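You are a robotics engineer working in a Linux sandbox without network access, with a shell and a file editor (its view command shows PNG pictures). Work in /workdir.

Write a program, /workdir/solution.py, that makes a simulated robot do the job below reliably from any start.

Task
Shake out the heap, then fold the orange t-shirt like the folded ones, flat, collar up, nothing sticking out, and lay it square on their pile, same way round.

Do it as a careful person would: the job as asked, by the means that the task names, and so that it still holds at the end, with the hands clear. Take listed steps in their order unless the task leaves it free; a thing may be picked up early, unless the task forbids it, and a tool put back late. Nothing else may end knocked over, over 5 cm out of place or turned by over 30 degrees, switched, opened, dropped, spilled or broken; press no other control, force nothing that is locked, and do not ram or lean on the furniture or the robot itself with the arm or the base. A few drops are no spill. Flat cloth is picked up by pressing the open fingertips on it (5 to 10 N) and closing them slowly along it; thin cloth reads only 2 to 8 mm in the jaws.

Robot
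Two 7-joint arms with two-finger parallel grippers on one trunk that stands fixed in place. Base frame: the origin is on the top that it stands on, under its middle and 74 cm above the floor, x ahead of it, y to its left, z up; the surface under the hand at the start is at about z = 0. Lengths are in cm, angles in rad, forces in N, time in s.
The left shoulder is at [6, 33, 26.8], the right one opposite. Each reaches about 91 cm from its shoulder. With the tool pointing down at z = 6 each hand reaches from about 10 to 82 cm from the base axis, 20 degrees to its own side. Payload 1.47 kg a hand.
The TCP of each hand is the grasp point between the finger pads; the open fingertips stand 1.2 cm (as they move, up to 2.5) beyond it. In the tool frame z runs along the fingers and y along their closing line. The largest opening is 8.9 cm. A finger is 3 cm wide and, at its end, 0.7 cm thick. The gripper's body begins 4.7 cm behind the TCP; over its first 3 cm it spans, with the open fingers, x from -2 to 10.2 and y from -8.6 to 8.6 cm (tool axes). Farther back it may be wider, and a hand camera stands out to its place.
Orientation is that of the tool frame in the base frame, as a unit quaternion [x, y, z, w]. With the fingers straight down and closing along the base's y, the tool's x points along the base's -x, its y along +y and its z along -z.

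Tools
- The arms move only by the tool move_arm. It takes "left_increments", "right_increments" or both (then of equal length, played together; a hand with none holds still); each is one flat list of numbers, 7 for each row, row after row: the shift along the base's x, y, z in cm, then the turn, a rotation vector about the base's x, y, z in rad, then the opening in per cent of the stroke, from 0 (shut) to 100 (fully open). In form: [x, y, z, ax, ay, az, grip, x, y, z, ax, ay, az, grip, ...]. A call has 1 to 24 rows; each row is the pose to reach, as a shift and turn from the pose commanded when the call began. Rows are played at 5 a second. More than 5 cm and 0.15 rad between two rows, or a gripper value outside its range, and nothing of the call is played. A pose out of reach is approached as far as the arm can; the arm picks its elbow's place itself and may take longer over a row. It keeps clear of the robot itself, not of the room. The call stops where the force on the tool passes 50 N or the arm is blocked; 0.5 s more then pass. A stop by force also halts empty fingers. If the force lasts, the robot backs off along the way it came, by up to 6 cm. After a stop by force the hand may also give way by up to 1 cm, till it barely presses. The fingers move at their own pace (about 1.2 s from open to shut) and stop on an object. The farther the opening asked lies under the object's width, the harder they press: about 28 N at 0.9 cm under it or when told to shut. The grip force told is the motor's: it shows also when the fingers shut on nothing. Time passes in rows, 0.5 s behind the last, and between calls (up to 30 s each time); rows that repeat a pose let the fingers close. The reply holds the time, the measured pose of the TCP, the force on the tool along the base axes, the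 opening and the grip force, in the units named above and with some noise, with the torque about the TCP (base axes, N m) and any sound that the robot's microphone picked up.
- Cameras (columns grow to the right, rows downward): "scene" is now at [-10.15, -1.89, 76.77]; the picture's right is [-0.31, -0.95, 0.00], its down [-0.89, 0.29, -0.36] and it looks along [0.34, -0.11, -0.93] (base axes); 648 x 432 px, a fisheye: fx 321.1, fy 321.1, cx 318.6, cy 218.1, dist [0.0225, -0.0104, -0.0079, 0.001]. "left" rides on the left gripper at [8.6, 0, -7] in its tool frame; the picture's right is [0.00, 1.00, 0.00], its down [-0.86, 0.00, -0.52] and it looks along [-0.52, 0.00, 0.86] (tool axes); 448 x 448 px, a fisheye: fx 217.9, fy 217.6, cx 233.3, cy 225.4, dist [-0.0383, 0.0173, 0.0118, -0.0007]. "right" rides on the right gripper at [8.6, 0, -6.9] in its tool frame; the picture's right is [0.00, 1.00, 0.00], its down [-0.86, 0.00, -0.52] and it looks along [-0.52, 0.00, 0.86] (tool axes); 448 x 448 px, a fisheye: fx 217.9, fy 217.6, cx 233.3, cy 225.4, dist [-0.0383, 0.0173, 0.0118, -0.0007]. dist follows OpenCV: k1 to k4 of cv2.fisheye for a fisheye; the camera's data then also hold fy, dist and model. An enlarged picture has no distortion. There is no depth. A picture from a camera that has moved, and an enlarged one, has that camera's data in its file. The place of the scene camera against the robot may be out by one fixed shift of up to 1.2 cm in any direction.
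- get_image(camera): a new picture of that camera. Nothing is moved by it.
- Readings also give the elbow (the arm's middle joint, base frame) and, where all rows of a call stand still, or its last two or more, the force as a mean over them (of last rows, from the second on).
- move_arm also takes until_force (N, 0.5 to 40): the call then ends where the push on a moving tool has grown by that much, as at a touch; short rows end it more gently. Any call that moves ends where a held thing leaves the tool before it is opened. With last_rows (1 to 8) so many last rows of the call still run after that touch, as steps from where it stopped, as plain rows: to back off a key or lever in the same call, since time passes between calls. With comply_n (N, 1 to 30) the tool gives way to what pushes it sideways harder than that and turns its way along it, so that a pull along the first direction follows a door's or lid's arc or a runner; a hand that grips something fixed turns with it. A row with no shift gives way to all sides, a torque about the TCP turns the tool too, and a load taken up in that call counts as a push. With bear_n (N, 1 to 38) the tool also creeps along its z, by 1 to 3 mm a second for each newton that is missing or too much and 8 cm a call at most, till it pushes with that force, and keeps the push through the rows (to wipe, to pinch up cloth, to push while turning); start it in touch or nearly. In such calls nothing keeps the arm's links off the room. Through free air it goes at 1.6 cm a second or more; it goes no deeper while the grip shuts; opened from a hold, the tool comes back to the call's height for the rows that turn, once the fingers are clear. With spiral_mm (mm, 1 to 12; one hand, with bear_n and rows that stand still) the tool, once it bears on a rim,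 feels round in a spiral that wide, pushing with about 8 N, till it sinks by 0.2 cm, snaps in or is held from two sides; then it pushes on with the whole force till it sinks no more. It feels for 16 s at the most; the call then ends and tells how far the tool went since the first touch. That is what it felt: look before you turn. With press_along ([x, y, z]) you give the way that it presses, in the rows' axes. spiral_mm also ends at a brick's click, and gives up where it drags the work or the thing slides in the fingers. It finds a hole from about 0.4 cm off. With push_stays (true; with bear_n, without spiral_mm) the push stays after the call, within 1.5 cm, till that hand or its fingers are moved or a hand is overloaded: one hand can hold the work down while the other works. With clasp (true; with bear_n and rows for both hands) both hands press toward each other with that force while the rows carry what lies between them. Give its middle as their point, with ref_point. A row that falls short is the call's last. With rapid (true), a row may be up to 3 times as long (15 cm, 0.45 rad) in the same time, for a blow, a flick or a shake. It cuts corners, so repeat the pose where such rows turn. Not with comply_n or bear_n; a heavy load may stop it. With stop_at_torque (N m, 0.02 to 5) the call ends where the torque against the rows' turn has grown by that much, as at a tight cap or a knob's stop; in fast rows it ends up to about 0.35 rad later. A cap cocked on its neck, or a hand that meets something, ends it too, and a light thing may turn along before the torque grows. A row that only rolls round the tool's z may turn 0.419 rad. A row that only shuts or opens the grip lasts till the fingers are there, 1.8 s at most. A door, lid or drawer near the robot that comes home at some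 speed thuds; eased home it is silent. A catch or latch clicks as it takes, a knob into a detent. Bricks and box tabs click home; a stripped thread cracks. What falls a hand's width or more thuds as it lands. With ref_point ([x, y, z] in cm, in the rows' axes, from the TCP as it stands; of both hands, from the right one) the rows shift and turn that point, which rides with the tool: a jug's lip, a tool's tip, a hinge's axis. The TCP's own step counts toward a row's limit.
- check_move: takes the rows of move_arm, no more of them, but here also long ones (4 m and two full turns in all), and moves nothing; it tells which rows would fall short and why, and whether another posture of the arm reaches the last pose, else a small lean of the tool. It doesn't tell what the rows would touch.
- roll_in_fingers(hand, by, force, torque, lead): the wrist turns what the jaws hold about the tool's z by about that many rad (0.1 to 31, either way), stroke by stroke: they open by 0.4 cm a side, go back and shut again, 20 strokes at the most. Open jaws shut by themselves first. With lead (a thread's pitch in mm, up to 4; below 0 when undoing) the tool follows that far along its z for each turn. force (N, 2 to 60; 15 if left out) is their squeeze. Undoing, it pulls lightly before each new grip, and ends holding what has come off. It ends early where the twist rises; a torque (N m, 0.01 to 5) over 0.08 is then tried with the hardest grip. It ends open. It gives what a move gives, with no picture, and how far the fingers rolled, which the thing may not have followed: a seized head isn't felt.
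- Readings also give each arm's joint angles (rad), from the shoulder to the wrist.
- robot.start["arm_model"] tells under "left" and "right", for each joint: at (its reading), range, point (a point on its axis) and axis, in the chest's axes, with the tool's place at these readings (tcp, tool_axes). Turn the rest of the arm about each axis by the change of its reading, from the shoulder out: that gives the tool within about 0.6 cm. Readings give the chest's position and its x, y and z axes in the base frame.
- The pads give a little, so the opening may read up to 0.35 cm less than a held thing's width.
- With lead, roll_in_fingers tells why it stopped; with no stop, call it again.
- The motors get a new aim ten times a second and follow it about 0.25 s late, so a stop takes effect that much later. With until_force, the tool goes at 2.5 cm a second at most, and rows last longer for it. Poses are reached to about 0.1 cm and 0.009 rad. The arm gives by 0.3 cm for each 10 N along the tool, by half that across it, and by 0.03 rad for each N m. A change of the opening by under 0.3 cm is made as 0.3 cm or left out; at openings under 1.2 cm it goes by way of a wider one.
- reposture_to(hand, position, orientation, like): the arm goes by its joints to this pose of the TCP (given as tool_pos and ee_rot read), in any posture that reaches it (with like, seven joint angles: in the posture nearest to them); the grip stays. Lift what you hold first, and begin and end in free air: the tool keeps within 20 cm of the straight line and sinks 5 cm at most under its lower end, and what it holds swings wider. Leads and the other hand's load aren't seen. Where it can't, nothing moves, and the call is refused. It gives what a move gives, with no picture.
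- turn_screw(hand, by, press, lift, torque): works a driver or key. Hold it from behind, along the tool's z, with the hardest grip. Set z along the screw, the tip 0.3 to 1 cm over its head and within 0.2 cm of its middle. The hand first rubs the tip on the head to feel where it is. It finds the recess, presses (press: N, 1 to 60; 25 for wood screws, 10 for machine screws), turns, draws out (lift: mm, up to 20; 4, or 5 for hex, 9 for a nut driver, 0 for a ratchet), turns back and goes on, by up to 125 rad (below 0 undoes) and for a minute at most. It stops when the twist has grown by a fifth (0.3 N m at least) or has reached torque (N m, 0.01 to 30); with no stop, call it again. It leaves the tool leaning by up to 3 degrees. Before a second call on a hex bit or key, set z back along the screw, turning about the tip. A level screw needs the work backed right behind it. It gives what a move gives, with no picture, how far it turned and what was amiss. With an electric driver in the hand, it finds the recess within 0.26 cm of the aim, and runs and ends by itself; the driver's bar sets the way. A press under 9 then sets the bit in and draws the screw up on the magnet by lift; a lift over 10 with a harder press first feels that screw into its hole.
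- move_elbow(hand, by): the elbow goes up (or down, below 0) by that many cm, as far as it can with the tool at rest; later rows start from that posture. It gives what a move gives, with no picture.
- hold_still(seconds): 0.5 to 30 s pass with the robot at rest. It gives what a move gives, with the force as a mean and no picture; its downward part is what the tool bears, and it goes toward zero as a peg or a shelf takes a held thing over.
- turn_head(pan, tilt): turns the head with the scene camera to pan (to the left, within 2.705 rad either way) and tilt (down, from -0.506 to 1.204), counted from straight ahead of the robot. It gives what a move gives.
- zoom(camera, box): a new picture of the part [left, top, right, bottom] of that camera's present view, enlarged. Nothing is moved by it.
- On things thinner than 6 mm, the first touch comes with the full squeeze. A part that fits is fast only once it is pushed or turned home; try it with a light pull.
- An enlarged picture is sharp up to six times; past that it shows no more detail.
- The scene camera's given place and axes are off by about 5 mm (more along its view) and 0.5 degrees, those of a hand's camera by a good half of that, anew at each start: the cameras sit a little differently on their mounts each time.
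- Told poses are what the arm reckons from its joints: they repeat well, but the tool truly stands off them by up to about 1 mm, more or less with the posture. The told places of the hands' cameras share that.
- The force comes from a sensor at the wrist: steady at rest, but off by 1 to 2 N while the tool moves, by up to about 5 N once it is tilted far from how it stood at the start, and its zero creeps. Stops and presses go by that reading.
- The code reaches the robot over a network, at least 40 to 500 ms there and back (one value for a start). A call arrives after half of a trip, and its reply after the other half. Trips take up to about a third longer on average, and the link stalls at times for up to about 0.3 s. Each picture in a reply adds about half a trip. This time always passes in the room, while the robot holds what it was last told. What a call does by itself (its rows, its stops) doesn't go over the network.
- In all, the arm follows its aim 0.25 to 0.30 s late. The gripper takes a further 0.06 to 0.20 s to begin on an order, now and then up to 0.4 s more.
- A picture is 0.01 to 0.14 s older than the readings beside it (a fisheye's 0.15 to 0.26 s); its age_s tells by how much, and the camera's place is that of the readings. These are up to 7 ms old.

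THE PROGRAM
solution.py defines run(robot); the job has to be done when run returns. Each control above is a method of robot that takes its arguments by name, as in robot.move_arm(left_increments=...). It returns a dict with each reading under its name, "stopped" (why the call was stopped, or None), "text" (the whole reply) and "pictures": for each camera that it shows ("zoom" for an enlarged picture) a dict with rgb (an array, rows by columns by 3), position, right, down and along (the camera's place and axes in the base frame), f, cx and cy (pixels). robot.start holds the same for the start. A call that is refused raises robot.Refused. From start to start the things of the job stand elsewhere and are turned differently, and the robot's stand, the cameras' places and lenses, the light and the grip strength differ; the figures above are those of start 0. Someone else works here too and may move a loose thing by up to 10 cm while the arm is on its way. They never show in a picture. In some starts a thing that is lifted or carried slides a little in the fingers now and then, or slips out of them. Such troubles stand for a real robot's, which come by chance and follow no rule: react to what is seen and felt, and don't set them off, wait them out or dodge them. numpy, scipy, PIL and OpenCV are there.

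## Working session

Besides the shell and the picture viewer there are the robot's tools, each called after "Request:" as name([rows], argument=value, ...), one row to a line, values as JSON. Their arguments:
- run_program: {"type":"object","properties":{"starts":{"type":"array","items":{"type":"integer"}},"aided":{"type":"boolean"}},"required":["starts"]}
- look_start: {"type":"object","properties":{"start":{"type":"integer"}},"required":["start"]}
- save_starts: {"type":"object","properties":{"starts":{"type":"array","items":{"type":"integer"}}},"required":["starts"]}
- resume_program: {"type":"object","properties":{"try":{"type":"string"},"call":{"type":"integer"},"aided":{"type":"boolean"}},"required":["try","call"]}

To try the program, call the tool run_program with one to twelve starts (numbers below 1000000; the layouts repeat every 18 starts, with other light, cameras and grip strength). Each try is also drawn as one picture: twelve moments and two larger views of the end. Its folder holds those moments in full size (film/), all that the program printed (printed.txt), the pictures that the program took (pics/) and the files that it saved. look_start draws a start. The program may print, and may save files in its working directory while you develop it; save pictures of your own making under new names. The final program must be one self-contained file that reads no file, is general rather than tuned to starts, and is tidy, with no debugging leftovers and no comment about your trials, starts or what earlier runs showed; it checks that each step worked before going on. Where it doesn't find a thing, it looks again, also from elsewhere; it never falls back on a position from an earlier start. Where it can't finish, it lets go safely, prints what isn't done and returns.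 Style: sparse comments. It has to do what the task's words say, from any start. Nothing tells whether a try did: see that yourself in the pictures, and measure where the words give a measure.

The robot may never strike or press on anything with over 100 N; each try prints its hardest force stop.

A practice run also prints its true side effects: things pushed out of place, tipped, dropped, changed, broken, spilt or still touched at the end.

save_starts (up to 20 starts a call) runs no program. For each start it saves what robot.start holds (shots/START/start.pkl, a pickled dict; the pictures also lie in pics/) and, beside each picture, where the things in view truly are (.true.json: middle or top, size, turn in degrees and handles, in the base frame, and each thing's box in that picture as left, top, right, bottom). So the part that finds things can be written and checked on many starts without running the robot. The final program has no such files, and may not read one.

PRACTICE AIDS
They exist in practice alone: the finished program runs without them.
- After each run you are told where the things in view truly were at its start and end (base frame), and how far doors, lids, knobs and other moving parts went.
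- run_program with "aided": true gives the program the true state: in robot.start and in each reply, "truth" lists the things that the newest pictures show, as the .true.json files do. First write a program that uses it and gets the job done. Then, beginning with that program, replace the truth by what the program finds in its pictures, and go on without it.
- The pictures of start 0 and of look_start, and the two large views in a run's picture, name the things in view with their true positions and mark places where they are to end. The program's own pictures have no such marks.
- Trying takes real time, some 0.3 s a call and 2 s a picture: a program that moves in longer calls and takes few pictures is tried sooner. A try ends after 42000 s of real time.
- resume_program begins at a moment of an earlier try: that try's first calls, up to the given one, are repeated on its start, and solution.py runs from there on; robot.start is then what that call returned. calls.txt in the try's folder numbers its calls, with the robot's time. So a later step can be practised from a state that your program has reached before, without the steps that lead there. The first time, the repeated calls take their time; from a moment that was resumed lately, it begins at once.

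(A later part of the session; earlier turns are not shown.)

```bash
cd /workdir; cat dev/work.py
```

```text
class Retry(Exception):
    """A step went wrong: let go, look again and carry on from what is seen."""


class Job:
    def __init__(self, robot):
        self.robot, self.arms = robot, Arms(robot)
        self.shift = np.zeros(2)
        self.frame, self.folded, self.held, self.trust = None, (), [], False

    # Seeing

    def zoom(self, points):
        uv = project(self.scene, np.c_[points - self.shift, np.zeros(len(points))])
        box = [*np.maximum(uv.min(0), 0), *np.minimum(uv.max(0), self.scene["rgb"].shape[1::-1])]
        pic = self.robot.zoom(camera="scene", box=[int(v) for v in box])["pictures"]["zoom"]
        return {**pic, "position": pic["position"] + vec(self.shift, 0)}

    def overview(self):
        return self.zoom(np.array([(5, 35), (5, -45), (self.far + 2, self.left - 8), (self.far + 2, self.right), (30, self.right), (25, self.left - 8)]))

    def hand_picture(self, h):
        pic = self.robot.get_image(camera=h)["pictures"][h]
        v, u = np.mgrid[:pic["rgb"].shape[0], :pic["rgb"].shape[1]]
        du, dv = (u - pic["cx"]) / pic["f"], (v - pic["cy"]) / pic["f"]
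        clear = (dv < 0.05 + np.clip(np.abs(du) - 0.45, 0, 0.25)) & (np.hypot(du, dv) < 0.98)
        return {**pic, "rgb": pic["rgb"] * clear[..., None]}

    def cloth_in(self, pic, z, margin=0.5):
        rgb = top_view(pic, z)
        ground = np.asarray(pic["position"])[:2] + (GRID - np.asarray(pic["position"])[:2]) * pic["position"][2] / (pic["position"][2] - z)
        seen = morph(rgb.max(2) > 8, cv2.MORPH_ERODE, 0.4) & (sample(self.inset, ground) > margin)
        return *cloth_mask(rgb, seen), seen

    def set_table(self):
        self.inset, self.far, self.left, self.right = find_table(top_view({**self.scene, "position": self.scene["position"] + vec(self.shift, 0)}, 0))

    def begin(self):
        for h in HANDS:
            self.arms.reposture(h, *self.park_pose(h))
        self.robot.turn_head(pan=0, tilt=1.1)
        self.scene = self.robot.get_image(camera="scene")["pictures"]["scene"]
        self.set_table()
        self.find_pile()

    def over_pile(self, p):
        self.arms.fast({"left": [(vec(p - [5, 0], 29), PI, None, PLUMB)]}, hold=2)
        return self.hand_picture("left")

    def pile_blob(self, pic, z, p):
        cloth, white, _ = self.cloth_in(pic, z)
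        mask = min(blobs(cloth), key=lambda m: np.linalg.norm(centre(m) - p))
        return mask, daisy(mask, white)

    def find_pile(self):
        """Measures the pile with the left hand's camera and sets the scene camera right by its print."""
        view = self.overview()
        cloth, white, _ = self.cloth_in(view, 3)
        boxy = lambda m: area(m) / np.prod(cv2.minAreaRect(outline(m).astype(np.float32))[1])
        p = centre(max((m for m in blobs(cloth, 200) if daisy(m, white) is not None), key=boxy))
        pics = [self.over_pile(p + [0, dy]) for dy in (-6, 6)]
        gap = [self.pile_blob(pics[0], z, p)[1] - self.pile_blob(pics[1], z, p)[1] for z in (2, 6)]
        self.height = 2 + 4 * gap[0][1] / (gap[0][1] - gap[1][1])
        spot = self.pile_blob(pics[0], self.height, p)[1]
        self.pile = Packet(np.logical_and(*(self.pile_blob(pic, self.height - 1, p)[0] for pic in pics)), lambda o: spot - o)
        error = spot - self.pile_blob(view, self.height, p)[1]
        self.shift = self.shift + error
        self.set_table()
        self.pile_mask = self.pile_blob({**view, "position": view["position"] + vec(error, 0)}, 0.4, p)[0]
        self.park(["left"], 0)
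        log("pile", self.pile.o, np.degrees(self.pile.turn) + 90, self.pile.size, self.height, "shift", self.shift, "table", self.far, self.left, self.right)  #dev

    def look(self):
        self.cloth, self.white, seen = self.cloth_in(pic := self.overview(), 0.4)
        if self.cloth[self.pile_mask].mean() < 0.88:
            self.find_pile()
            return self.look()
        by_pile = morph(self.pile_mask, cv2.MORPH_DILATE, 1.5)
        self.blind = morph(~seen | by_pile | morph(self.white & ~self.cloth, cv2.MORPH_OPEN, 2), cv2.MORPH_DILATE, 0.8)
        found = blobs(morph(self.cloth & ~by_pile, cv2.MORPH_OPEN, 0.6))
        self.mask = found[0] if found else None
        dev_look(self, pic)  #dev

    def register(self, points):
        """Where the hands' cameras see the cloth round their points, against the last look."""
        n, m = 14 * PPC, 4 * PPC
        edge = cv2.GaussianBlur(morph(self.cloth, cv2.MORPH_GRADIENT, 1).astype(np.float32), (0, 0), PPC) + 0.1
        shifts = (m - np.stack(np.mgrid[:2 * m + 1, :2 * m + 1], -1)) / PPC
        scores = {}
        for h, p in points.items():
            mask, _, seen = self.cloth_in(self.hand_picture(h), 0.4, 1.0)
            w = np.exp(-((GRID - p) ** 2).sum(-1) / 72) * edge * ~self.blind
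            c, r = np.round(to_px(p)).astype(int) + n + m
            cut = lambda a, k: np.pad(a.astype(np.float32), n + m)[r - k:r + k + 1, c - k:c + k + 1]
            agree = cv2.matchTemplate(cut((2.0 * mask - 1) * seen, n + m), cut((2.0 * self.cloth - 1) * w, n), cv2.TM_CCORR)
            scores[h] = agree / (cv2.matchTemplate(cut(seen, n + m), cut(w, n), cv2.TM_CCORR) + 1e-3)
        best = lambda score, near, pull: shifts.reshape(-1, 2)[np.argmax(score - pull * ((shifts - near) ** 2).sum(-1))]
        both = np.mean(list(scores.values()), 0)
        common = best(both, 0, 0.012)
        log("register", common, round(float(both.max()), 2), {h: (best(s, common, 0.04), round(float(s.max()), 2)) for h, s in scores.items()})  #dev
        if not self.trust and (both.max() < 0.7 or np.linalg.norm(common) > 2.6):
            self.trust = True
            raise Retry("the shirt is not where it was seen")
        self.trust = False
        return {h: best(score, common, 0.04) for h, score in scores.items()}

    # Hands

    def park_pose(self, h):
        return np.array([29, 46 * SIDE[h], 28.0]), PI * SIDE[h]

    def gate(self, p):
        """A way point that keeps a hand off its own arm's base."""
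        return np.array([max(p[0], 24), p[1], max(p[2], 14)])

    def park(self, hands=HANDS, lift=6):
        A = self.arms
        ways, tight = {}, any(A.pos(h)[0] < 18 for h in hands)
        for h in hands:
            p, (yaw, lean) = A.pos(h), A.attitude(h)
            p = p + Rot.from_rotvec(lean).apply(UP * lift)
            ways[h] = [(p,)] * (lift > 0) + [(self.gate(p),)] * tight + [(*self.park_pose(h), 50, PLUMB)]
        A.fast(ways)
        for h in hands:
            if abs(A.r[h + "_joint angles"][2]) > 0.7 or np.linalg.norm(A.pos(h) - self.park_pose(h)[0]) > 2:
                A.reposture(h, *self.park_pose(h))

    def move(self, ways, **kw):
        """A move with cloth in the hands."""
        A = self.arms
        if not A.go(ways, **kw) and "until_force" not in kw:
            raise Retry("a move was cut short")
        if not all(A.holds(h) for h in ways):
            raise Retry("the cloth slipped out")

    def pinch(self, grasps, grip, z=0.0):
        """grasps: hand -> (point, yaw, lean). Takes the cloth there and gives the fingertips' places."""
        A = self.arms
        tight = any(p[0] < 18 for p, _, _ in grasps.values())
        if not A.fast({h: [(self.gate(vec(p, z + 12)), yaw, grip, lean)] * tight + [(vec(p, z + 12), yaw, grip, lean)] for h, (p, yaw, lean) in grasps.items()}, hold=1):
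            raise Retry("a hand did not get there")
        d = self.register({h: g[0] for h, g in grasps.items()})
        if not A.go({h: [(vec(p + d[h], z + touch_height(grip, lean) + 0.4),)] for h, (p, _, lean) in grasps.items()}, step=3):
            raise Retry("a hand did not get down")
        A.go({h: [(None,)] * 3 + [(None, None, 0)] for h in grasps}, bear_n=7)
        if not all(A.holds(h) for h in grasps):
            raise Retry("the fingers missed the cloth")
        return {h: A.pos(h) for h in grasps}

    def grasp(self, h, p, closing, like=PI, also=(), lean=PLUMB):
        A = self.arms
        return p, A.yaw_for(h, p, closing, like), A.lean_for(h, [vec(q, z) for q in (p, *also) for z in (0, 12)], closing, lean)

    def let_go(self, sweep, grip=50):
        """Opens the hands and wipes each held edge flat along its sweep."""
        A = self.arms
        A.go({h: [(None, None, grip), (A.pos(h) + vec(d, 0),), (A.pos(h) + vec(d, 3),)] for h, d in sweep.items()}, step=2.1)
        self.park(list(sweep), 4)

    def share(self, p, q):
        """Which hand takes which point, so that the arms keep apart, and how well."""
        def room(points):
            l, r = (np.linspace(self.arms.chain[h].point[0, :2], points[h], 12) for h in HANDS)
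            stretch = max(np.linalg.norm(line[-1] - line[0]) for line in (l, r))
            return np.linalg.norm(l[:, None] - r, axis=-1).min() - 3 * max(stretch - 74, 0)
        points = max(({"left": p, "right": q}, {"left": q, "right": p}), key=room)
        return points, room(points)

    # Folding

    def turn_over(self, at, reach, way, z, apex, pull=0.0):
        A = self.arms
        ways = {h: [] for h in at}
        if pull > 0:
            at = {h: p - vec(way * pull, 0) for h, p in at.items()}
            ways = {h: [(p + UP,)] for h, p in at.items()}
        for t in np.linspace(0, 1, 7)[1:]:
            s = 0.3 * (1 - np.cos(PI * t)) + 0.4 * t
            for h, p in at.items():
                ways[h].append((p + vec(way * 2 * reach[h] * s, z * t + apex * reach[h] * np.sin(PI * t)),))
        self.move(ways, step=3 + max(reach.values()) / 20, hold=1)
        dev_snap(self, list(at)[:1])  #dev
        self.let_go({h: way * 4 for h in at})

    def fold_side(self, f, s):
        half, grip = self.pile.size[0] / 2, 50
        gap = grip * STROKE
        a = np.arange(15, CUFF[0] + 1, 0.2)
        p = f.at(s * a, CUFF[1])
        cuff = min(a[sample(self.mask | self.blind, p)].max(initial=17), CUFF[0])
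        b = next((b for b in np.arange(4, 12) if sample(self.inset, f.at(s * (SIDE_SEAM + 2), b)) > 2.2), 12)
        inner = np.array([(cuff - 2.5, CUFF[1]), (SIDE_SEAM - 2.5, b)])
        way = -s * f.u
        points, _ = self.share(*f.at(s * (inner[:, 0] + gap / 2), inner[:, 1]))
        reach = {h: s * f.of(p)[0] - gap / 2 - half for h, p in points.items()}
        pull = 0 if self.folded else np.clip(f.at(0, 42)[1] * np.sign(way[1]) - 1, 0, 6)
        at = self.pinch({h: self.grasp(h, p, way, also=[p - way * pull, p + way * 2 * reach[h]]) for h, p in points.items()}, grip)
        self.frame = Frame(f.o - way * (gap / 2 + pull), f.turn)
        self.turn_over(at, reach, way, 0.8, 0.7, pull)

    def fold_half(self, f):
        grip = P.get("half_grip", 65)
        gap = grip * STROKE
        both = np.array([-8, 8])
        on_table = lambda b: sample(self.inset, f.at(both, b + gap + 0.8)).min() > 0.5
        off_post = lambda b: all(x + 1.3 * max(abs(y) - 3, 0) > 10.7 for x, y in f.at(both, b + gap / 2))
        b = next((b for b in np.arange(LENGTH - 5.1, 38, -0.5) if on_table(b) and off_post(b)), 38)
        reach = b - 24.5
        points, _ = self.share(*f.at(both, b + gap / 2))
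        at = self.pinch({h: self.grasp(h, p, f.v, 1.6 * PI) for h, p in points.items()}, grip)
        self.frame = Frame(f.at(0, gap / 2), f.turn)
        self.turn_over(at, dict.fromkeys(at, reach), -f.v, 1.6, 0.8)

    def swing_round(self, k):
        """Tows the folded shirt by its fold until it lies the same way round as the pile, handy for both arms."""
        A, h, grip, radius = self.arms, "right", 60, P.get("radius", 15)
        turn = wrap(self.pile.turn - k.turn - 0.7) + 0.7
        p = k.at(0, k.size[1] / 2 - P.get("tow_depth", 2.5) + grip * STROKE / 2)
        start = p - k.v * radius
        goal = np.array([min(self.far - 7, 52) - radius, -7])
        first = start + k.v * np.clip((goal - start) @ k.v, 2, 30)
        goal = goal if abs(turn) > 1 else first + np.clip(goal - first, -4, 4)
        path = [(first + (goal - first) * t + heading(k.turn + turn * t) * radius, turn * t) for t in np.linspace(0, 1, 2 + int(abs(turn) / 0.125))]
        _, yaw, lean = grasp = self.grasp(h, p, k.v, PI + turn / 2)
        at = self.pinch({h: grasp}, grip)[h]
        self.move({h: [(at + vec(q - p, P.get("tow_lift", 0.6)), yaw + t) for q, t in path]}, step=3.5, turn=0.14, hold=1)
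        dev_snap(self, [h])  #dev
        self.let_go({h: heading(k.turn + turn) * 3})

    def stack(self, k):
        """Hangs the folded shirt from the corners of its open end and lays it on the pile, fold first."""
        A, pile, grip, depth = self.arms, self.pile, 60, P.get("depth", 3.0)
        across, drop = k.size[0] / 2 - 2.4, k.size[1] - depth
        points = {h: k.at(-SIDE[h] * across, depth - k.size[1] / 2 - grip * STROKE / 2) for h in HANDS}
        grasps = {h: (p, A.yaw_for(h, p, k.v, {"left": 1.6, "right": 0.7}[h] * PI), vec(k.v * 0.3 * (h == "right"), 0)) for h, p in points.items()}
        at = self.pinch(grasps, grip)
        dev_snap(self, ["left"])  #dev
        across = np.linalg.norm((at["left"] - at["right"])[:2]) / 2
        turn = wrap(pile.turn - k.turn)

        def pose(h, f, b, z, tilt):
            _, yaw, lean = grasps[h]
            t = turn * (f is pile)
            yaw, lean = split(Rot.from_rotvec(vec(f.u * tilt, 0)) * Rot.from_rotvec(UP * t) * down(yaw, lean), yaw + t)
            return vec(f.at(-SIDE[h] * across, b), z + 0.45 * (h == "right")), yaw, None, lean

        b0, top = k.of((at["left"] + at["right"])[:2] / 2)[1], self.height + drop
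        self.move({h: [pose(h, k, b0 + 3, 8, 0), pose(h, k, b0 + 14, drop, 0.4), pose(h, k, b0 + 17, top + 5, 0.6)] for h in HANDS}, step=4.2)
        dev_zoom(self, k.o, 15)  #dev
        end = depth - k.size[1] / 2 + P.get("end", 0)
        start = end + drop + P.get("over", 2.5)
        self.move({h: [pose(h, pile, start, top + 3, 1.0)] for h in HANDS}, step=3.5, hold=2)
        dev_zoom(self, pile.o, 15)  #dev
        steps = [(start - 4, top - 2, 0.9), (end + 6, self.height + 7, 0.45), (end + 2, self.height + 3, 0.3), (end, self.height + P.get("z_end", 1.8), 0.25)]
        self.move({h: [pose(h, pile, *step) for step in steps] for h in HANDS}, step=3, hold=1)
        dev_snap(self, HANDS)  #dev
        self.let_go({h: -pile.v * P.get("sweep", 3.5) for h in HANDS})

    # Shaking out

    def shake(self, hands, times):
        A = self.arms
        self.move({h: [(A.pos(h) + UP * z,) for z in (6, -5, -5, 6) * times + (0,)] for h in hands}, step=13, rapid=True, hold=1)

    def hanging(self, x, top):
        """How far the cloth hangs down in the plane at x, and whether its print faces the robot."""
        y = np.mean([self.arms.pos(h)[1] for h in HANDS if self.arms.holds(h)])
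        pic = self.zoom(np.array([(x - 5, y + 25), (x - 5, y - 25), (x + 45, y)]))
        cloth, _, seen = self.cloth_in(pic, 0)
        found = blobs(cloth & ~morph(self.pile_mask, cv2.MORPH_DILATE, 2), 8)
        cx, _, cz = pic["position"]
        nearest = GRID[found[0]][:, 0].min() if found else self.far
        drop = top - cz * (1 - (x - cx) / (nearest - cx))
        ys, zs = np.meshgrid(np.arange(-9, 9, 0.2) + y, top - np.arange(22, 40, 0.2))
        uv = project(pic, np.dstack([np.full_like(ys, x), ys, zs])).astype(np.float32)
        red = chroma(cv2.remap(pic["rgb"], uv[..., 0], uv[..., 1], cv2.INTER_LINEAR))[0]
        pale = (red < np.median(red) - 0.3).mean()
        log("hanging", round(drop, 1), "pale", round(pale, 3))  #dev
        return float(np.clip(drop, 18, top - 3)), pale > 0.025

    def shake_one(self, tip, out):
        """Hangs the shirt from one hand and draws it out along the table."""
        A = self.arms
        h, grip = "right" if 18 < np.linalg.norm(tip - A.chain["right"].point[0, :2]) < 72 else "left", 60
        at = self.pinch({h: self.grasp(h, tip - out * 1.6, out)}, grip)[h]
        x, y, top = 38, self.pile.o[1] - 26 if h == "right" else -26, 62
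        y, way = (min(y, 10), -1) if h == "right" else (y, 1)
        az = A.azimuth(h, (x, y))
        lean = vec(-perp(heading(az)) * 0.9, 0)
        self.move({h: [(at + UP * 14,), ((x, y, top), az + SIDE[h] * PI, None, lean)]}, step=9, turn=0.3, rapid=True)
        self.shake([h], 2)
        drop, _ = self.hanging(x, A.pos(h)[2])
        run = min(drop + 8, 52 if h == "right" else self.pile.o[1] - 16 - y)
        steps = [(0, drop + 2, 0.7), (8, drop - 3, 0.6), (run, 2, 0)]
        self.move({h: [((x, y + way * s, z), None, None, lean * k) for s, z, k in steps]}, step=7, turn=0.3, rapid=True)
        self.held = [A.pos(h)[:2]]
        self.let_go({h: np.array([0, way * 3])})

    def shake_two(self, ends, hem):
        """Stretches the shirt between two of its corners, shakes it and lays it out across the table."""
        A, grip, x, top = self.arms, 55, 34, 55
        points, _ = self.share(*(tip for tip, _ in ends))
        out = {h: next(o for tip, o in ends if tip is p) for h, p in points.items()}
        line = points["left"] - points["right"]
        turn = wrap(PI / 2 - angle(line))
        grasps = {h: self.grasp(h, p - out[h] * (0.4 if hem else 1.2), out[h], PI - SIDE[h] * turn / 2) for h, p in points.items()}
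        at = self.pinch(grasps, grip)
        span = np.linalg.norm(at["left"] - at["right"]) / 2 - 1
        y = min(-3, self.pile.o[1] - self.pile.size[0] / 2 - 30)

        def pose(h, x, z):
            tilt = np.clip((x - 24) / 27, -0.4, 0.6 * min(z / 30, 1) + 0.1)
            return (x, y + SIDE[h] * span, z), grasps[h][1] + turn, None, (0, -tilt, 0)

        self.move({h: [(at[h] + UP * 10,), pose(h, x, top)] for h in HANDS}, step=9, turn=0.3, rapid=True)
        self.move({h: [(A.pos(h) + [0, SIDE[h] * (31 - span), 0],)] for h in HANDS}, step=1.3, until_force=2.5)
        span = (A.pos("left") - A.pos("right"))[1] / 2 - 0.3
        self.move({h: [pose(h, x, top + z) for z in (6, -5, -5, 6) * 2 + (0,)] for h in HANDS}, step=13, turn=0.3, rapid=True, hold=2)
        drop, faces = self.hanging(x, top)
        log("span", 2 * span, "hem", hem)  #dev
        hem = hem and drop > LENGTH - 7
        way = -1 if hem and P.get("toward", faces) else 1
        drop = LENGTH - 2.8 if hem else drop
        start, end = (self.far + 1, max(self.far - 50, 11)) if way < 0 else (12, min(self.far + 2, 63) if hem else min(self.far - 5, 22 + drop))
        if way > 0 and hem:
            start = min(start + 3, end - drop)
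        steps = [(start - way * 0, drop + 4), (start + way * 5, drop - 2.5), (end - way * 4, 4.5), (end, 1.2)]
        self.move({h: [pose(h, *step) for step in steps] for h in HANDS}, step=5.5, turn=0.3, rapid=True)
        self.held = [A.pos(h)[:2] for h in HANDS]
        jaws = {h: heading(angle(out[h]) + turn) for h in HANDS}
        self.let_go({h: 3 * d * np.sign(d @ (way, 0.7 * SIDE[h])) for h, d in jaws.items()})

    def shake_out(self):
        edge = outline(self.mask)
        found, _, _ = corners(self.mask, self.zoom(np.array([edge.min(0) - 2, edge.max(0) + 2, edge[edge[:, 0].argmin()]])))
        found = [c for c in found if sample(self.inset, c[0]) > 1] or found
        fresh = lambda p: all(np.linalg.norm(p - q) > 12 for q in self.held)
        pairs = []
        for i, (p, po, ps, ph) in enumerate(found):
            for q, qo, qs, qh in found[:i]:
                d = np.linalg.norm(p - q)
                if d < 24 or self.share(p, q)[1] < 17:
                    continue
                along = unit(q - p)
                hem = 26 < d < 39 and min(ph, qh) > 0.72 * d and abs(ph - qh) < 0.01
                score = min(d, 45) + 24 * (fresh(p) + fresh(q)) + 10 * (ps + qs) + 12 * ((ph > 14) + (qh > 14)) + 100 * hem
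                side = perp(along) * np.sign(perp(along) @ (p - centre(self.mask)))
                pairs.append((score, hem, [(p + along * 2, side), (q - along * 2, side)] if hem else [(p, po), (q, qo)]))
        dev_pairs(self, found, pairs)  #dev
        self.frame, self.folded = None, ()
        if pairs and area(self.mask) > 450:
            _, hem, ends = max(pairs, key=lambda pair: pair[0])
            self.shake_two(ends, hem)
        else:
            c = centre(self.mask)
            tip, out, _, _ = max(found, key=lambda k: np.linalg.norm(k[0] - c) + 3 * k[2] + 10 * fresh(k[0]) + 0.3 * min(k[3], 15) - 0.3 * (k[0] - c)[0])
            self.shake_one(tip, out)

    # What to do next

    def match(self, folded):
        """The shirt's frame if it lies flat with these sides folded in."""
        half = self.pile.size[0] / 2
        model = np.c_[np.clip(SHIRT[:, 0], -half if -1 in folded else -99, half if 1 in folded else 99), SHIRT[:, 1]]
        firm = (np.abs(model[:, 0]) < SIDE_SEAM - 3) | (model[:, 1] < 25)
        mid = Frame((0, 0), 0).of(centre(paint(Frame((10, 0), 0).at(*model.T))) - (10, 0))
        turns = [self.frame.turn] if folded else np.arange(8) * PI / 4
        starts = [Frame(centre(self.mask) - Frame((0, 0), t).at(*mid), t) for t in turns] + [self.frame] * bool(folded)
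        edge = outline(self.mask)
        f, miss = min((f.fit(model, edge, self.blind) for f in starts), key=lambda fit: np.minimum(fit[1], 3).mean())
        shape = paint(f.at(*model.T))
        over = area(self.mask & ~morph(shape, cv2.MORPH_DILATE, 1.5))
        short = area(shape & ~self.mask & ~self.blind)
        log("match", folded, f.o, round(f.turn, 2), "miss", round((miss[firm] > 1.5).mean(), 2), round(miss[firm].mean(), 2), "over", over, "short", short)  #dev
        if (miss[firm] > 1.5).mean() < 0.1 and over < 40 and short < 260 and (daisy(self.mask, self.white) is None or P.get("toward")):
            return f

    def packet(self):
        spot = daisy(self.mask, self.white)
        if spot is None and P.get("toward"):  #dev
            spot = centre(self.mask) + [5, 0]  #dev
        if spot is not None:
            k = Packet(self.mask, lambda o: spot - o)
            log("packet", k.o, round(k.turn, 2), k.size, round(k.bulge, 1), round(k.dent, 1), k.of(spot))  #dev
            if np.abs(k.size - (self.pile.size[0], LENGTH / 2 - 1)).max() < 3.5 and k.bulge < 3 and k.dent < 3:
                return k

    def step(self):
        """Does the next step for the shirt as it lies now."""
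        if len(self.folded) == 2 and (k := self.packet()):
            near = k.at(0, -k.size[1] / 2)
            if abs(wrap(self.pile.turn - k.turn)) > 0.45 or not (22 < near[0] < 46 and -16 < near[1] < 8):
                return self.swing_round(k)
            self.stack(k)
            return True
        for folded in (self.folded, self.folded[:-1]):
            if f := self.match(folded):
                if len(folded) == 2:
                    return self.fold_half(f)
                s = -folded[0] if folded else 1 if f.u[1] * (f.at(0, 42)[1] - 0.5) < 0 else -1
                self.frame, self.folded = f, folded
                try:
                    return self.fold_side(f, s)
                finally:
                    self.folded = (*folded, s)
            if not folded:
                break
        self.shake_out()

    def recover(self):
        A = self.arms
        for h in HANDS:
            if A.holds(h) and A.pos(h)[2] > 8:
                p = A.pos(h)
                A.go({h: [((np.clip(p[0], 30, self.far - 15), np.clip(p[1], -35, self.pile.o[1] - 28), p[2]),), (None, None, None, PLUMB)]})
                A.go({h: [(vec(A.pos(h) + [0, -8, 0], 6),)]})
        A.go({h: [(None, None, 50)] for h in HANDS})
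        self.park()
```

```bash
cd /workdir; cat dev/sheet.py dev/replay.py dev/fake.py dev/fin.py dev/t6.py; ls runs | tail -15; ls runs/011_start55 runs/011_start55/pics | head -80
```

```text
"""sheet.py ROUND starts(comma) pattern [cols] [width]: contact sheet into pics/m.png"""
import sys,glob,cv2,numpy as np,os
rnd,starts,pat=sys.argv[1:4]; cols=int(sys.argv[4]) if len(sys.argv)>4 else 0; W=int(sys.argv[5]) if len(sys.argv)>5 else 380
rows=[]
for s in starts.split(','):
    fs=[f for p in pat.split(',') for f in sorted(glob.glob(f'/workdir/runs/{int(rnd):03d}_*start{s}/{p}')) if '/000_' not in f]
    r=[]
    for f in fs:
        im=cv2.imread(f)
        if os.environ.get('CROP') and 'look' in f:
            a=[int(v) for v in os.environ['CROP'].split(',')]; im=im[a[0]:a[1],a[2]:a[3]]
        im=cv2.resize(im,(W,int(im.shape[0]*W/im.shape[1])),interpolation=cv2.INTER_AREA)
        cv2.putText(im,f'{s} {os.path.basename(f)[:-4]}',(4,14),0,0.45,(255,255,0),1); r.append(im)
    rows.append(r)
if cols:
    a=sum(rows,[]); rows=[a[i:i+cols] for i in range(0,len(a),cols)]
n=max(map(len,rows)); out=[]
for r in rows:
    if not r: continue
    H=max(i.shape[0] for i in r); o=np.zeros((H,n*W,3),np.uint8)
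    for j,i in enumerate(r): o[:i.shape[0],j*W:(j+1)*W]=i
    out.append(o)
cv2.imwrite('/workdir/pics/m.png',np.vstack(out))
"""Rebuilds a Job at each look of a recorded try."""
import sys,json,glob,cv2,re,ast,os,numpy as np
os.makedirs('/tmp/rep_start0',exist_ok=True); os.chdir('/tmp/rep_start0')
sys.path.insert(0,'/workdir'); import solution as S
S.dev_look=lambda *a:None
def load(f):
    p=json.load(open(f[:-4]+'.json')); p['rgb']=cv2.imread(f)[...,::-1].copy(); return p
def looks(rnd,s):
    d=glob.glob(f'/workdir/runs/{rnd:03d}_*start{s}')[0]
    files=[f for f in sorted(glob.glob(d+'/pics/*.png')) if '/000_' not in f]; k=0; seq=[]
    for l in open(d+'/log.txt'):
        if l[0]=='#' and re.search(r':(get_image|zoom) ',l): seq.append(('pic',files[k])); k+=1
        elif l[0]=='#': seq.append(('move',None))
        elif l.startswith('look '): seq.append(('look',l))
    pics=[f for t,f in seq if t=='pic']
    J=S.Job.__new__(S.Job); J.shift=np.zeros(2); J.frame,J.folded,J.held,J.trust,J.last=None,(),[],False,None
    q=[]
    class R:
        def zoom(self,**k): return {'pictures':{'zoom':load(q.pop(0))}}
    J.robot=R(); J.scene=load(pics[0]); J.set_table(); q.append(pics[1]); hp=pics[2:4]
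    class Rb:
        def get_image(self,camera): return {'pictures':{camera:load(hp.pop(0))}}
    def over(p):
        r=J.robot; J.robot=Rb(); pic=J.hand_picture('left'); J.robot=r; return pic
    J.over_pile=over; J.park=lambda *a,**k:None; J.find_pile(); n=0
    for i,(t,l) in enumerate(seq):
        if t=='look':
            n+=1; q[:]=[seq[i-1][1]]; J.look(); q[:]=[seq[i+1][1] if i+1<len(seq) and seq[i+1][0]=='pic' and 'zoom' in seq[i+1][1] else seq[i-1][1]]*3
            J.view={**load(seq[i-1][1])}; J.view['position']=np.array(J.view['position'])+S.vec(J.shift,0)
            m=re.search(r'\{.*\}',l)
            yield n,J,ast.literal_eval(m[0]) if m else None
"""Dry run: a stand-in robot that checks row limits and reach, with still pictures."""
import sys, pickle, json, os, importlib.util, numpy as np
from scipy.spatial.transform import Rotation as Rot
K=int(sys.argv[1]); k=K%18; os.makedirs(f'/tmp/dry_start{K}',exist_ok=True)
s=pickle.load(open(f'/workdir/shots/{k}/start.pkl','rb')); s['truth']=json.load(open(f'/workdir/shots/{k}/pics/000_scene.true.json'))['things']
os.chdir(f'/tmp/dry_start{K}')
spec=importlib.util.spec_from_file_location('sol','/workdir/solution.py'); S=importlib.util.module_from_spec(spec); spec.loader.exec_module(S)
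t=s['truth'][0]; c=np.array(t['own_corners'])[:,:2]; FAR=max(c[:2,0].max()+2,58)
SH=S.paint(S.Frame(c[:2].mean(0),S.angle(S.perp(c[0]-c[1]))).at(*S.SHIRT.T)) if t['lies_open']>.9 else np.linalg.norm(S.GRID-t['centre'][:2],axis=-1)<10
class Fake:
    class Refused(Exception): pass
    def __init__(f):
        f.start=s; f.s={a:b for a,b in s.items() if a!='pictures'}; f.s['text']=''
        f.ch={h:S.Chain(s['arm_model'][h],np.array(s['chest position'])) for h in S.HANDS}
    def out(f,**k): return {**f.s,'pictures':{},**k}
    def turn_head(f,**k): return f.out()
    def hold_still(f,**k): return f.out()
    def render(f,pos,right,down,along,fl,n):
        v,u=np.mgrid[:n[0],:n[1]]; u=(u-n[1]/2)/fl; v=(v-n[0]/2)/fl; r=np.hypot(u,v)+1e-9; fish=fl<400; q=np.sin(r)/r if fish else 1+0*r; d=(np.cos(r) if fish else 1+0*r)[...,None]*along+(u*q)[...,None]*right+(v*q)[...,None]*down
        hit=lambda z:(pos+d*((z-pos[2])/np.minimum(d[...,2],-1e-3))[...,None])[...,:2]
        img=np.zeros((*n,3),np.uint8); img[:]=(120,70,40); p=hit(0)
        img[(p[...,0]<FAR)&(np.abs(p[...,1]-2)<63)]=(170,140,100)
        img[S.sample(SH,p)]=(170,85,55)
        t=s['truth'][1]; F=S.Frame(t['centre'][:2],np.radians(t['yaw']-90))
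        for z in (1,2,3.1): img[(np.abs(F.of(hit(z)))<[10.75,12.2]).all(-1)]=(170,85,55)
        img[np.linalg.norm(F.of(hit(4.1))-[0,6],axis=-1)<2.6]=(220,215,200)
        return dict(model='fisheye' if fish else None,dist=[0]*4,rgb=img,position=list(pos),right=list(right),down=list(down),along=list(along),f=fl,cx=n[1]/2,cy=n[0]/2)
    def scene(f,fl,n): return f.render(np.array([-9,0,77.4]),np.array([0,-1.,0]),np.array([-.89,0,-.4555]),np.array([.4555,0,-.89]),fl,n)
    def get_image(f,camera):
        if camera=='scene': return f.out(pictures={camera:f.scene(321,(432,648))})
        R=Rot.from_quat(f.s[camera+'_ee_rot'])
        return f.out(pictures={camera:f.render(f.s[camera+'_tool_pos']+R.apply([8.6,0,-7]),R.apply([0,1,0]),R.apply([-.857,0,-.516]),R.apply([-.516,0,.857]),218,(448,448))})
    def zoom(f,camera,box): return f.out(pictures={'zoom':f.scene(430,(648,648))})
    def put(f,h,p,r,q):
        q,e=f.ch[h].solve(np.array(p),r,q)
        f.s[h+'_tool_pos']=list(p); f.s[h+'_ee_rot']=list(r.as_quat()); f.s[h+'_joint angles']=list(q); return e
    def reposture_to(f,hand,position,orientation,like):
        f.put(hand,position,Rot.from_quat(orientation),like); return f.out()
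    def move_arm(f,rapid=False,**k):
        t=''
        for h in S.HANDS:
            if h+'_increments' not in k: continue
            rows=np.array(k[h+'_increments']).reshape(-1,7); assert len(rows)<=24
            p0,r0=np.array(f.s[h+'_tool_pos']),Rot.from_quat(f.s[h+'_ee_rot']); pp,pr=np.zeros(3),Rot.identity()
            for i,w in enumerate(rows):
                r=Rot.from_rotvec(w[3:6]); m=3 if rapid else 1
                assert np.linalg.norm(w[:3]-pp)<=5*m and (r*pr.inv()).magnitude()<=0.15*m and 0<=w[6]<=100,(h,i,w)
                pp,pr=w[:3],r
                e=f.put(h,p0+w[:3],r*r0,f.s[h+'_joint angles'])
                if e>0.5: t=f'REACH {h} row {i} err {e:.1f} q {np.round(f.s[h+"_joint angles"],1)}'
            f.s[h+'_opening']=max(0.3,round(w[6]*0.0888,2))
        f.s['clock']+=0.2*len(rows)+0.6
        return f.out(text=t)
S.run(Fake())
"""fin.py ROUND starts: last hand picture over the pile (top view) with the pile's true box, and the scene zoom"""
import sys,json,glob,cv2,numpy as np,ast
sys.path.insert(0,'/workdir'); import solution as S
def load(f):
    p=json.load(open(f[:-4]+'.json')); p['rgb']=cv2.imread(f)[...,::-1].copy(); return p
cells=[]; W=int(sys.argv[3]) if len(sys.argv)>3 else 480
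for s in sys.argv[2].split(','):
    d=glob.glob(f'/workdir/runs/{int(sys.argv[1]):03d}_*start{s}')[0]
    th=json.load(open(f'/workdir/shots/{int(s)%18}/pics/000_scene.true.json'))['things']
    F=S.Frame(th[1]['centre'][:2],np.radians(th[1]['yaw']-90))
    p=load(sorted(glob.glob(d+'/pics/*left.png'))[-1])
    a,b=np.meshgrid(np.linspace(-16,16,W),np.linspace(16,-16,W))
    uv=S.project(p,np.dstack([F.at(a,b),np.full(a.shape,5.4)])).astype(np.float32)
    im=cv2.remap(p['rgb'],uv[...,0],uv[...,1],cv2.INTER_CUBIC)[...,::-1].copy()
    px=lambda ab:np.int32((np.array(ab)*[1,-1]+16)*W/32)
    for m,c in ((0,(0,255,0)),(2.5,(255,0,0)),(-2.5,(255,0,0))): cv2.rectangle(im,px((-10.75-m,-12.2-m)),px((10.75+m,12.2+m)),c,1)
    try: e=[l for l in open(d+'/log.txt') if l.startswith('end [')]
    except OSError: e=[]
    if e:
        t=ast.literal_eval(e[-1][4:])[0]; q=F.of(np.array(t['corners'])[:,:2])
        for v in q: cv2.circle(im,px(v),3,(0,255,255),-1)
        print(s,'centre',F.of(np.array(t['centre'][:2])).round(1),'corners',q.round(1).tolist(),'neck',F.of(np.array(t['neck'][:2])).round(1),'top',t['top_z'])
    cv2.putText(im,s,(4,14),0,0.5,(255,255,0),1)
    z=cv2.imread(sorted(glob.glob(d+'/pics/*zoom.png'))[-1]); z=cv2.resize(z[120:560,120:560],(W,W))
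    cells.append(np.vstack([im,z]))
n=min(len(cells),2000//W); cells+=[cells[0]*0]*(-len(cells)%n)
cv2.imwrite('/workdir/pics/m.png',np.vstack([np.hstack(cells[i:i+n]) for i in range(0,len(cells),n)]))
from replay import *
c=[]
for s,ks in ((59,[4]),(61,[5]),(54,[6]),(70,[4,5]),(57,[6]),(60,[4,5,6]),(73,[5]),(63,[2]),(64,[1])):
    for n,J,t in looks(11,s):
        if n in ks:
            rgb=S.top_view(J.view,0.4); red,yel=S.chroma(rgb); lvl=np.median(red[J.mask])
            pale=(red<lvl-0.27)&S.morph(J.mask,cv2.MORPH_ERODE,0.6)
            u,v=S.to_px(S.centre(J.mask)).astype(int); cut=lambda a:a[max(v-110,0):max(v-110,0)+220,u-110:u+110]
            g=lambda m:np.dstack([m.astype(np.uint8)*255]*3)
            o=S.morph(S.ndimage.binary_fill_holes(pale),cv2.MORPH_OPEN,0.8)
            print(s,n,round(lvl,2),S.area(o),S.daisy(J.mask,J.white))
            c.append(np.vstack([cut(rgb[...,::-1]),cut(g(J.white)//2+g(J.mask)//3),cut(g(pale)//2+g(o)//2)]))
cv2.imwrite('/workdir/pics/m.png',np.hstack(c)[:,:2640])
010_start18
010_start23
010_start34
011_start54
011_start55
011_start56
011_start57
011_start58
011_start59
011_start60
011_start61
011_start63
011_start64
011_start70
011_start73
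runs/011_start55:
calls.txt
film
film.png
log.txt
look01.png
look02.png
look03.png
look04.png
look05.png
pics
printed.txt
solution.py

runs/011_start55/pics:
000_left.json
000_left.png
000_right.json
000_right.png
000_scene.json
000_scene.png
005_scene.json
005_scene.png
006_zoom.json
006_zoom.png
008_left.json
008_left.png
010_left.json
010_left.png
013_zoom.json
013_zoom.png
014_zoom.json
014_zoom.png
016_right.json
016_right.png
023_zoom.json
023_zoom.png
028_zoom.json
028_zoom.png
029_zoom.json
029_zoom.png
031_left.json
031_left.png
032_right.json
032_right.png
041_zoom.json
041_zoom.png
046_zoom.json
046_zoom.png
047_zoom.json
047_zoom.png
050_left.json
050_left.png
051_right.json
051_right.png
059_zoom.json
059_zoom.png
066_zoom.json
066_zoom.png
067_zoom.json
067_zoom.png
069_left.json
069_left.png
070_right.json
070_right.png
079_zoom.json
079_zoom.png
084_zoom.json
084_zoom.png
085_zoom.json
085_zoom.png
086_zoom.json
086_zoom.png
088_left.json
088_left.png
```

```bash
cd /workdir; cut -c1-260 runs/011_start70/log.txt
```

```text
P {'tow_depth': 4, 'over': 1.5}
#1 reposture:reposture_to t=3.1 (+3.1, real 13/13) | l [29.0, 46.0, 30.5] F[0, 0, 0] o8.9 g0 j3=-0.0 | r [49.9, -9.2, 24.0] F[0, 0, 0] o8.9 g0 j3=0.4 
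#2 reposture:reposture_to t=6.6 (+3.5, real 13/26) | l [29.0, 46.0, 30.5] F[0, 0, 0] o8.9 g0 j3=-0.0 | r [29.0, -46.0, 30.5] F[0, 0, 0] o8.9 g0 j3=-0.0 
#3 begin:turn_head t=8.2 (+1.6, real 7/33) | l [29.0, 46.0, 30.5] F[0, 0, 0] o8.9 g0 j3=-0.0 | r [29.0, -46.0, 30.5] F[0, 0, 0] o8.9 g0 j3=-0.0 
#4 begin:get_image t=8.2 (+0.0, real 4/36) 
#5 zoom:zoom t=8.2 (+0.0, real 5/41) 
#6 over_pile:move_arm t=11.3 (+3.1, real 8/49) | l [37.8, 35.5, 31.5] F[0, 0, 0] o8.9 g0 j3=0.2 | r [29.0, -46.0, 30.5] F[0, 0, 0] o8.9 g0 j3=-0.0 
#7 hand_picture:get_image t=11.3 (+0.0, real 3/53) 
#8 over_pile:move_arm t=13.2 (+1.9, real 6/59) | l [37.7, 47.6, 31.4] F[0, 0, 0] o8.9 g0 j3=0.0 | r [29.0, -46.0, 30.5] F[0, 0, 0] o8.9 g0 j3=-0.0 
#9 hand_picture:get_image t=13.2 (+0.0, real 4/62) 
#10 park:move_arm t=16.8 (+3.6, real 16/80) | l [29.0, 46.0, 30.5] F[0, 0, 0] o4.45 g0 j3=0.0 | r [29.0, -46.0, 30.5] F[0, 0, 0] o8.9 g0 j3=-0.0 
pile [42.27283554 42.23754352] 88.30074060948999 [20.44438324 21.29477927] 3.706147124180936 shift [-1.01772354  0.78349467] table 61.25717548762891 71.58952605394082 -53.481614483971136
#11 zoom:zoom t=16.8 (+0.0, real 4/84) 
look 1 1973 {'top_z': 0.8, 'own_corners': [[59.2, 13.8, 0.2], [53.5, -22.2, 0.3], [13.9, -25.3, 0.3], [22.4, 28.9, 0.3]], 'lies_open': 1.0, 'neck': [8.6, 3.3, 0.2]}
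match () [56.48243582 -4.39748595] 2.98 miss 0.02 0.2 over 0.0 short 18.84
#12 pinch:move_arm t=20.3 (+3.5, real 15/99) | l [49.3, -21.6, 14.4] F[0, 0, 0] o4.45 g0 j3=0.7 | r [20.5, -23.7, 14.4] F[0, 0, 0] o4.48 g0 j3=0.6 
#13 hand_picture:get_image t=20.3 (+0.0, real 5/105) 
#14 hand_picture:get_image t=20.3 (+0.0, real 5/110) 
register [0.6 0.2] 0.78 {'left': (array([-0.2,  0.8]), 0.97), 'right': (array([0.8, 0. ]), 0.92)}
#15 pinch:move_arm t=24.0 (+3.7, real 58/168) | l [49.4, -20.7, 3.2] F[0, 0, 0] o4.45 g0 j3=0.7 | r [21.4, -23.8, 3.1] F[0, 0, 0] o4.48 g0 j3=0.8 
#16 pinch:move_arm t=26.6 (+2.6, real 157/325) | l [49.6, -20.8, 2.9] F[0, 2, 7] o0.35 g23 j3=0.7 | r [21.5, -23.7, 2.9] F[0, 2, 6] o0.16 g20 j3=0.8 
#17 move:move_arm t=30.4 (+3.8, real 371/696) | l [51.0, -11.1, 3.4] F[0, -1, 4] o0.35 g23 j3=0.7 | r [25.0, -0.5, 3.6] F[0, 0, 0] o0.16 g20 j3=1.0 
#18 dev_snap:get_image t=30.4 (+0.0, real 26/722) 
#19 let_go:move_arm t=34.3 (+3.9, real 226/948) | l [51.6, -7.0, 6.0] F[0, 0, 0] o4.35 g0 j3=0.8 | r [25.7, 3.4, 6.4] F[0, 0, 0] o4.42 g0 j3=1.1 
#20 park:move_arm t=37.7 (+3.4, real 16/964) | l [29.1, 46.0, 30.5] F[0, 0, 0] o4.35 g0 j3=0.1 | r [28.9, -46.0, 30.6] F[0, 0, 0] o4.42 g0 j3=-0.0 
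#21 zoom:zoom t=37.7 (+0.0, real 4/968) 
look 2 1485 {'top_z': 3.2, 'own_corners': [[59.8, 9.9, 0.2], [55.5, -9.5, 1.8], [24.3, -5.1, 2.6], [23.4, 26.2, 0.2]], 'lies_open': 0.8, 'neck': [9.1, 0.8, 0.2]}
match (-1,) [56.94341027 -7.34048109] 2.98 miss 0.0 0.24 over 0.0 short 25.96
#22 pinch:move_arm t=40.9 (+3.2, real 13/981) | l [28.2, 22.5, 14.6] F[0, 0, 0] o4.35 g0 j3=0.7 | r [56.0, 11.0, 14.6] F[0, 0, 0] o4.42 g0 j3=0.7 
#23 hand_picture:get_image t=40.9 (+0.0, real 4/985) 
#24 hand_picture:get_image t=40.9 (+0.0, real 4/989) 
register [0. 0.] 0.96 {'left': (array([0., 0.]), 0.98), 'right': (array([ 0. , -0.2]), 0.96)}
#25 pinch:move_arm t=45.0 (+4.1, real 78/1068) | l [28.2, 22.4, 2.7] F[0, 0, 0] o4.35 g0 j3=0.8 | r [55.8, 10.8, 2.7] F[0, 0, 1] o4.42 g0 j3=0.6 
#26 pinch:move_arm t=51.4 (+6.4, real 510/1578) | l [28.3, 22.4, 2.8] F[-1, 0, 4] o0.35 g7 j3=0.8 | r [56.0, 10.9, 2.7] F[0, -2, 7] o0.38 g23 j3=0.6 
#27 move:move_arm t=55.0 (+3.6, real 469/2046) | l [24.2, -2.1, 3.5] F[0, 0, 2] o0.35 g7 j3=2.0 | r [54.1, -0.1, 3.3] F[0, 1, 3] o0.38 g23 j3=0.6 
#28 dev_snap:get_image t=55.0 (+0.0, real 27/2074) 
#29 let_go:move_arm t=58.2 (+3.2, real 246/2319) | l [23.6, -6.0, 6.4] F[0, 0, 0] o4.45 g0 j3=2.0 | r [53.4, -4.0, 6.1] F[0, 0, 0] o4.42 g0 j3=0.7 
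#30 park:move_arm t=61.8 (+3.6, real 37/2356) | l [29.0, 46.0, 30.5] F[0, 0, 0] o4.45 g0 j3=-0.2 | r [29.0, -46.2, 30.5] F[0, 0, 0] o4.42 g0 j3=0.0 
#31 zoom:zoom t=61.8 (+0.0, real 4/2359) 
look 3 1022 {'top_z': 4.2, 'own_corners': [[57.1, -4.0, 1.7], [56.0, -10.0, 1.8], [24.4, -8.2, 1.2], [20.5, -2.4, 4.1]], 'lies_open': 0.55, 'neck': [9.5, -0.8, 0.2]}
match (-1, 1) [57.55422188 -7.7752016 ] 3.01 miss 0.0 0.19 over 0.0 short 12.56
#32 pinch:move_arm t=65.7 (+3.9, real 14/2373) | l [11.0, 6.4, 14.6] F[0, 0, 0] o5.79 g0 j3=1.1 | r [8.8, -9.2, 14.5] F[0, 0, 0] o5.82 g0 j3=1.0 
#33 hand_picture:get_image t=65.7 (+0.0, real 4/2378) 
#34 hand_picture:get_image t=65.7 (+0.0, real 5/2382) 
register [ 0.4 -0.2] 0.89 {'left': (array([ 0.2, -0.6]), 0.95), 'right': (array([ 0.4, -0.2]), 0.95)}
#35 pinch:move_arm t=70.6 (+4.9, real 55/2438) | l [11.2, 5.8, 2.6] F[0, 1, 4] o5.82 g1 j3=1.3 | r [9.2, -9.6, 2.6] F[0, -1, 2] o5.89 g0 j3=0.7 
#36 pinch:move_arm t=74.4 (+3.8, real 272/2710) | l [11.2, 5.6, 3.0] F[0, 0, 6] o0.38 g22 j3=1.3 | r [9.3, -9.5, 2.9] F[0, 0, 8] o0.48 g23 j3=0.7 
#37 move:move_arm t=79.0 (+4.6, real 350/3060) | l [52.2, 0.4, 4.3] F[0, 0, 2] o0.38 g23 j3=0.6 | r [50.3, -15.0, 4.3] F[-1, 1, 2] o0.48 g23 j3=0.1 
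#38 dev_snap:get_image t=79.0 (+0.0, real 56/3116) 
#39 let_go:move_arm t=82.1 (+3.1, real 281/3397) | l [56.1, -0.1, 7.3] F[0, 0, 0] o4.42 g0 j3=0.6 | r [54.2, -15.6, 7.2] F[0, 0, 0] o4.48 g0 j3=0.1 
#40 park:move_arm t=85.1 (+3.0, real 24/3422) | l [29.0, 45.9, 30.5] F[0, 0, 0] o4.42 g0 j3=-0.1 | r [29.1, -46.0, 30.5] F[0, 0, 0] o4.48 g0 j3=-0.4 
#41 zoom:zoom t=85.1 (+0.0, real 4/3425) 
look 4 507 {'top_z': 3.5, 'own_corners': [[54.8, -5.1, 1.6], [53.7, -10.8, 1.4], [43.0, -10.2, 2.1], [44.6, 0.0, 0.9]], 'lies_open': 0.27, 'neck': [54.7, -7.0, 1.1]}
packet [43.98203247 -6.86119297] 3.0 [20.73042903 23.95006907] 1.3 0.2 [0.23422299 3.28176906]
#42 pinch:move_arm t=87.9 (+2.8, real 10/3436) | l [29.0, 46.0, 30.5] F[0, 0, 0] o4.42 g0 j3=-0.1 | r [33.5, -5.4, 14.5] F[0, 0, 0] o5.38 g0 j3=0.8 
#43 hand_picture:get_image t=87.9 (+0.0, real 4/3439) 
register [-0.2  0.2] 0.8 {'right': (array([-0.2,  0.2]), 0.8)}
#44 pinch:move_arm t=90.2 (+2.3, real 41/3481) | l [29.0, 45.9, 30.5] F[0, 0, 0] o4.42 g0 j3=-0.1 | r [33.4, -5.1, 2.8] F[-1, -1, 5] o5.44 g1 j3=0.8 
#45 pinch:move_arm t=93.9 (+3.7, real 375/3856) | l [29.0, 46.0, 30.5] F[0, 0, 0] o4.42 g0 j3=-0.1 | r [33.4, -5.1, 2.9] F[0, 1, 6] o0.45 g23 j3=0.8 
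#46 move:move_arm t=98.7 (+4.8, real 436/4292) | l [29.0, 46.0, 30.5] F[0, 0, 0] o4.42 g0 j3=-0.1 | r [32.8, -20.6, 3.3] F[0, 0, 1] o0.45 g23 j3=0.3 
#47 move:move_arm t=102.7 (+4.0, real 341/4633) | l [29.0, 46.0, 30.5] F[0, 0, 0] o4.42 g0 j3=-0.1 | r [52.0, -7.0, 3.5] F[0, 0, 0] o0.45 g23 j3=0.4 
#48 dev_snap:get_image t=102.7 (+0.0, real 37/4670) 
#49 let_go:move_arm t=105.7 (+3.0, real 168/4839) | l [29.0, 46.0, 30.5] F[0, 0, 0] o4.42 g0 j3=-0.1 | r [55.0, -7.2, 6.5] F[0, 0, 0] o4.45 g0 j3=0.4 
#50 park:move_arm t=108.3 (+2.6, real 16/4855) | l [29.0, 46.0, 30.5] F[0, 0, 0] o4.42 g0 j3=-0.1 | r [29.1, -46.0, 30.4] F[0, 0, 0] o4.45 g0 j3=-0.0 
#51 zoom:zoom t=108.3 (+0.0, real 4/4859) 
look 5 477 {'top_z': 3.4, 'own_corners': [[32.3, -4.2, 1.6], [34.7, 1.2, 1.4], [45.2, -1.5, 2.1], [41.4, -10.9, 0.9]], 'lies_open': 0.26, 'neck': [33.2, -2.1, 0.7]}
packet [43.59473631 -4.71595858] -0.34 [20.47436911 22.53552496] 1.8 0.4 [-0.22576821  6.68573918]
#52 pinch:move_arm t=111.4 (+3.1, real 10/4869) | l [35.9, 6.3, 14.6] F[0, 0, 0] o5.41 g0 j3=1.3 | r [30.4, -9.2, 14.3] F[-1, 0, 0] o5.44 g0 j3=0.4 
#53 hand_picture:get_image t=111.4 (+0.0, real 3/4872) 
#54 hand_picture:get_image t=111.4 (+0.0, real 4/4876) 
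register [ 0.4 -0.4] 0.92 {'left': (array([ 0. , -0.4]), 0.95), 'right': (array([ 0.4, -0.4]), 0.97)}
#55 pinch:move_arm t=114.4 (+3.0, real 24/4900) | l [36.3, 5.9, 2.9] F[1, 0, 6] o5.5 g2 j3=2.1 | r [31.0, -9.5, 3.1] F[0, 1, 5] o5.5 g1 j3=0.4 
#56 pinch:move_arm t=120.9 (+6.5, real 425/5326) | l [36.3, 5.8, 3.3] F[2, -1, 7] o0.51 g22 j3=2.0 | r [31.0, -9.5, 3.3] F[0, 1, 7] o0.51 g5 j3=0.4 
#57 dev_snap:get_image t=120.9 (+0.0, real 31/5357) 
#58 move:move_arm t=124.1 (+3.2, real 174/5531) | l [50.9, 1.0, 30.1] F[0, 0, -1] o0.48 g23 j3=1.3 | r [45.6, -14.5, 30.5] F[0, 0, 0] o0.45 g3 j3=0.5 
#59 dev_zoom:zoom t=124.1 (+0.0, real 23/5554) 
#60 move:move_arm t=128.9 (+4.8, real 167/5721) | l [53.2, 49.6, 27.5] F[0, 0, -1] o0.48 g23 j3=-0.4 | r [52.8, 33.5, 27.9] F[0, 0, 0] o0.38 g3 j3=2.2 
#61 dev_zoom:zoom t=128.9 (+0.0, real 10/5731) 
#62 move:move_arm t=132.8 (+3.9, real 89/5819) | l [33.6, 50.2, 8.0] F[1, 0, 0] o0.48 g23 j3=-0.0 | r [33.2, 34.0, 8.3] F[0, 0, 0] o0.29 g23 j3=2.7 
#63 dev_snap:get_image t=132.8 (+0.0, real 10/5829) 
#64 dev_snap:get_image t=132.8 (+0.0, real 15/5844) 
#65 let_go:move_arm t=137.0 (+4.2, real 63/5907) | l [30.1, 50.4, 11.0] F[0, 0, 0] o4.48 g0 j3=-0.0 | r [29.6, 34.2, 11.4] F[-1, 0, 0] o4.45 g0 j3=2.7 
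#66 park:move_arm t=139.6 (+2.6, real 7/5914) | l [29.1, 46.0, 30.5] F[0, 0, 0] o4.48 g0 j3=-0.1 | r [28.9, -46.0, 30.4] F[0, 0, 0] o4.45 g0 j3=2.4 
#67 reposture:reposture_to t=143.6 (+4.0, real 9/5923) | l [29.1, 46.0, 30.5] F[0, 0, 0] o4.48 g0 j3=-0.1 | r [29.0, -46.0, 30.5] F[0, 0, 0] o4.45 g0 j3=-0.0 
#68 zoom:zoom t=143.6 (+0.0, real 2/5926) 
#69 dev_zoom:zoom t=143.6 (+0.0, real 3/5928) 
#70 over_pile:move_arm t=146.1 (+2.5, real 4/5932) | l [37.3, 42.2, 31.5] F[0, 1, 0] o4.48 g0 j3=0.0 | r [29.0, -45.9, 30.5] F[0, 0, 0] o4.45 g0 j3=-0.0 
#71 hand_picture:get_image t=146.1 (+0.0, real 2/5934) 
end [{'name': 'orange t-shirt', 'centre': [44.7, 42.3, 5.4], 'corners': [[33.0, 32.6, 4.5], [55.4, 32.2, 5.0], [55.4, 52.5, 6.1], [33.4, 52.8, 5.1]], 'top_z': 7.5, 'own_corners': [[32.9, 39.5, 5.8], [33.1, 45.5, 5.3], [44.7, 45.7, 5.9], [45.3, 35.4, 5.0]], 'li
```

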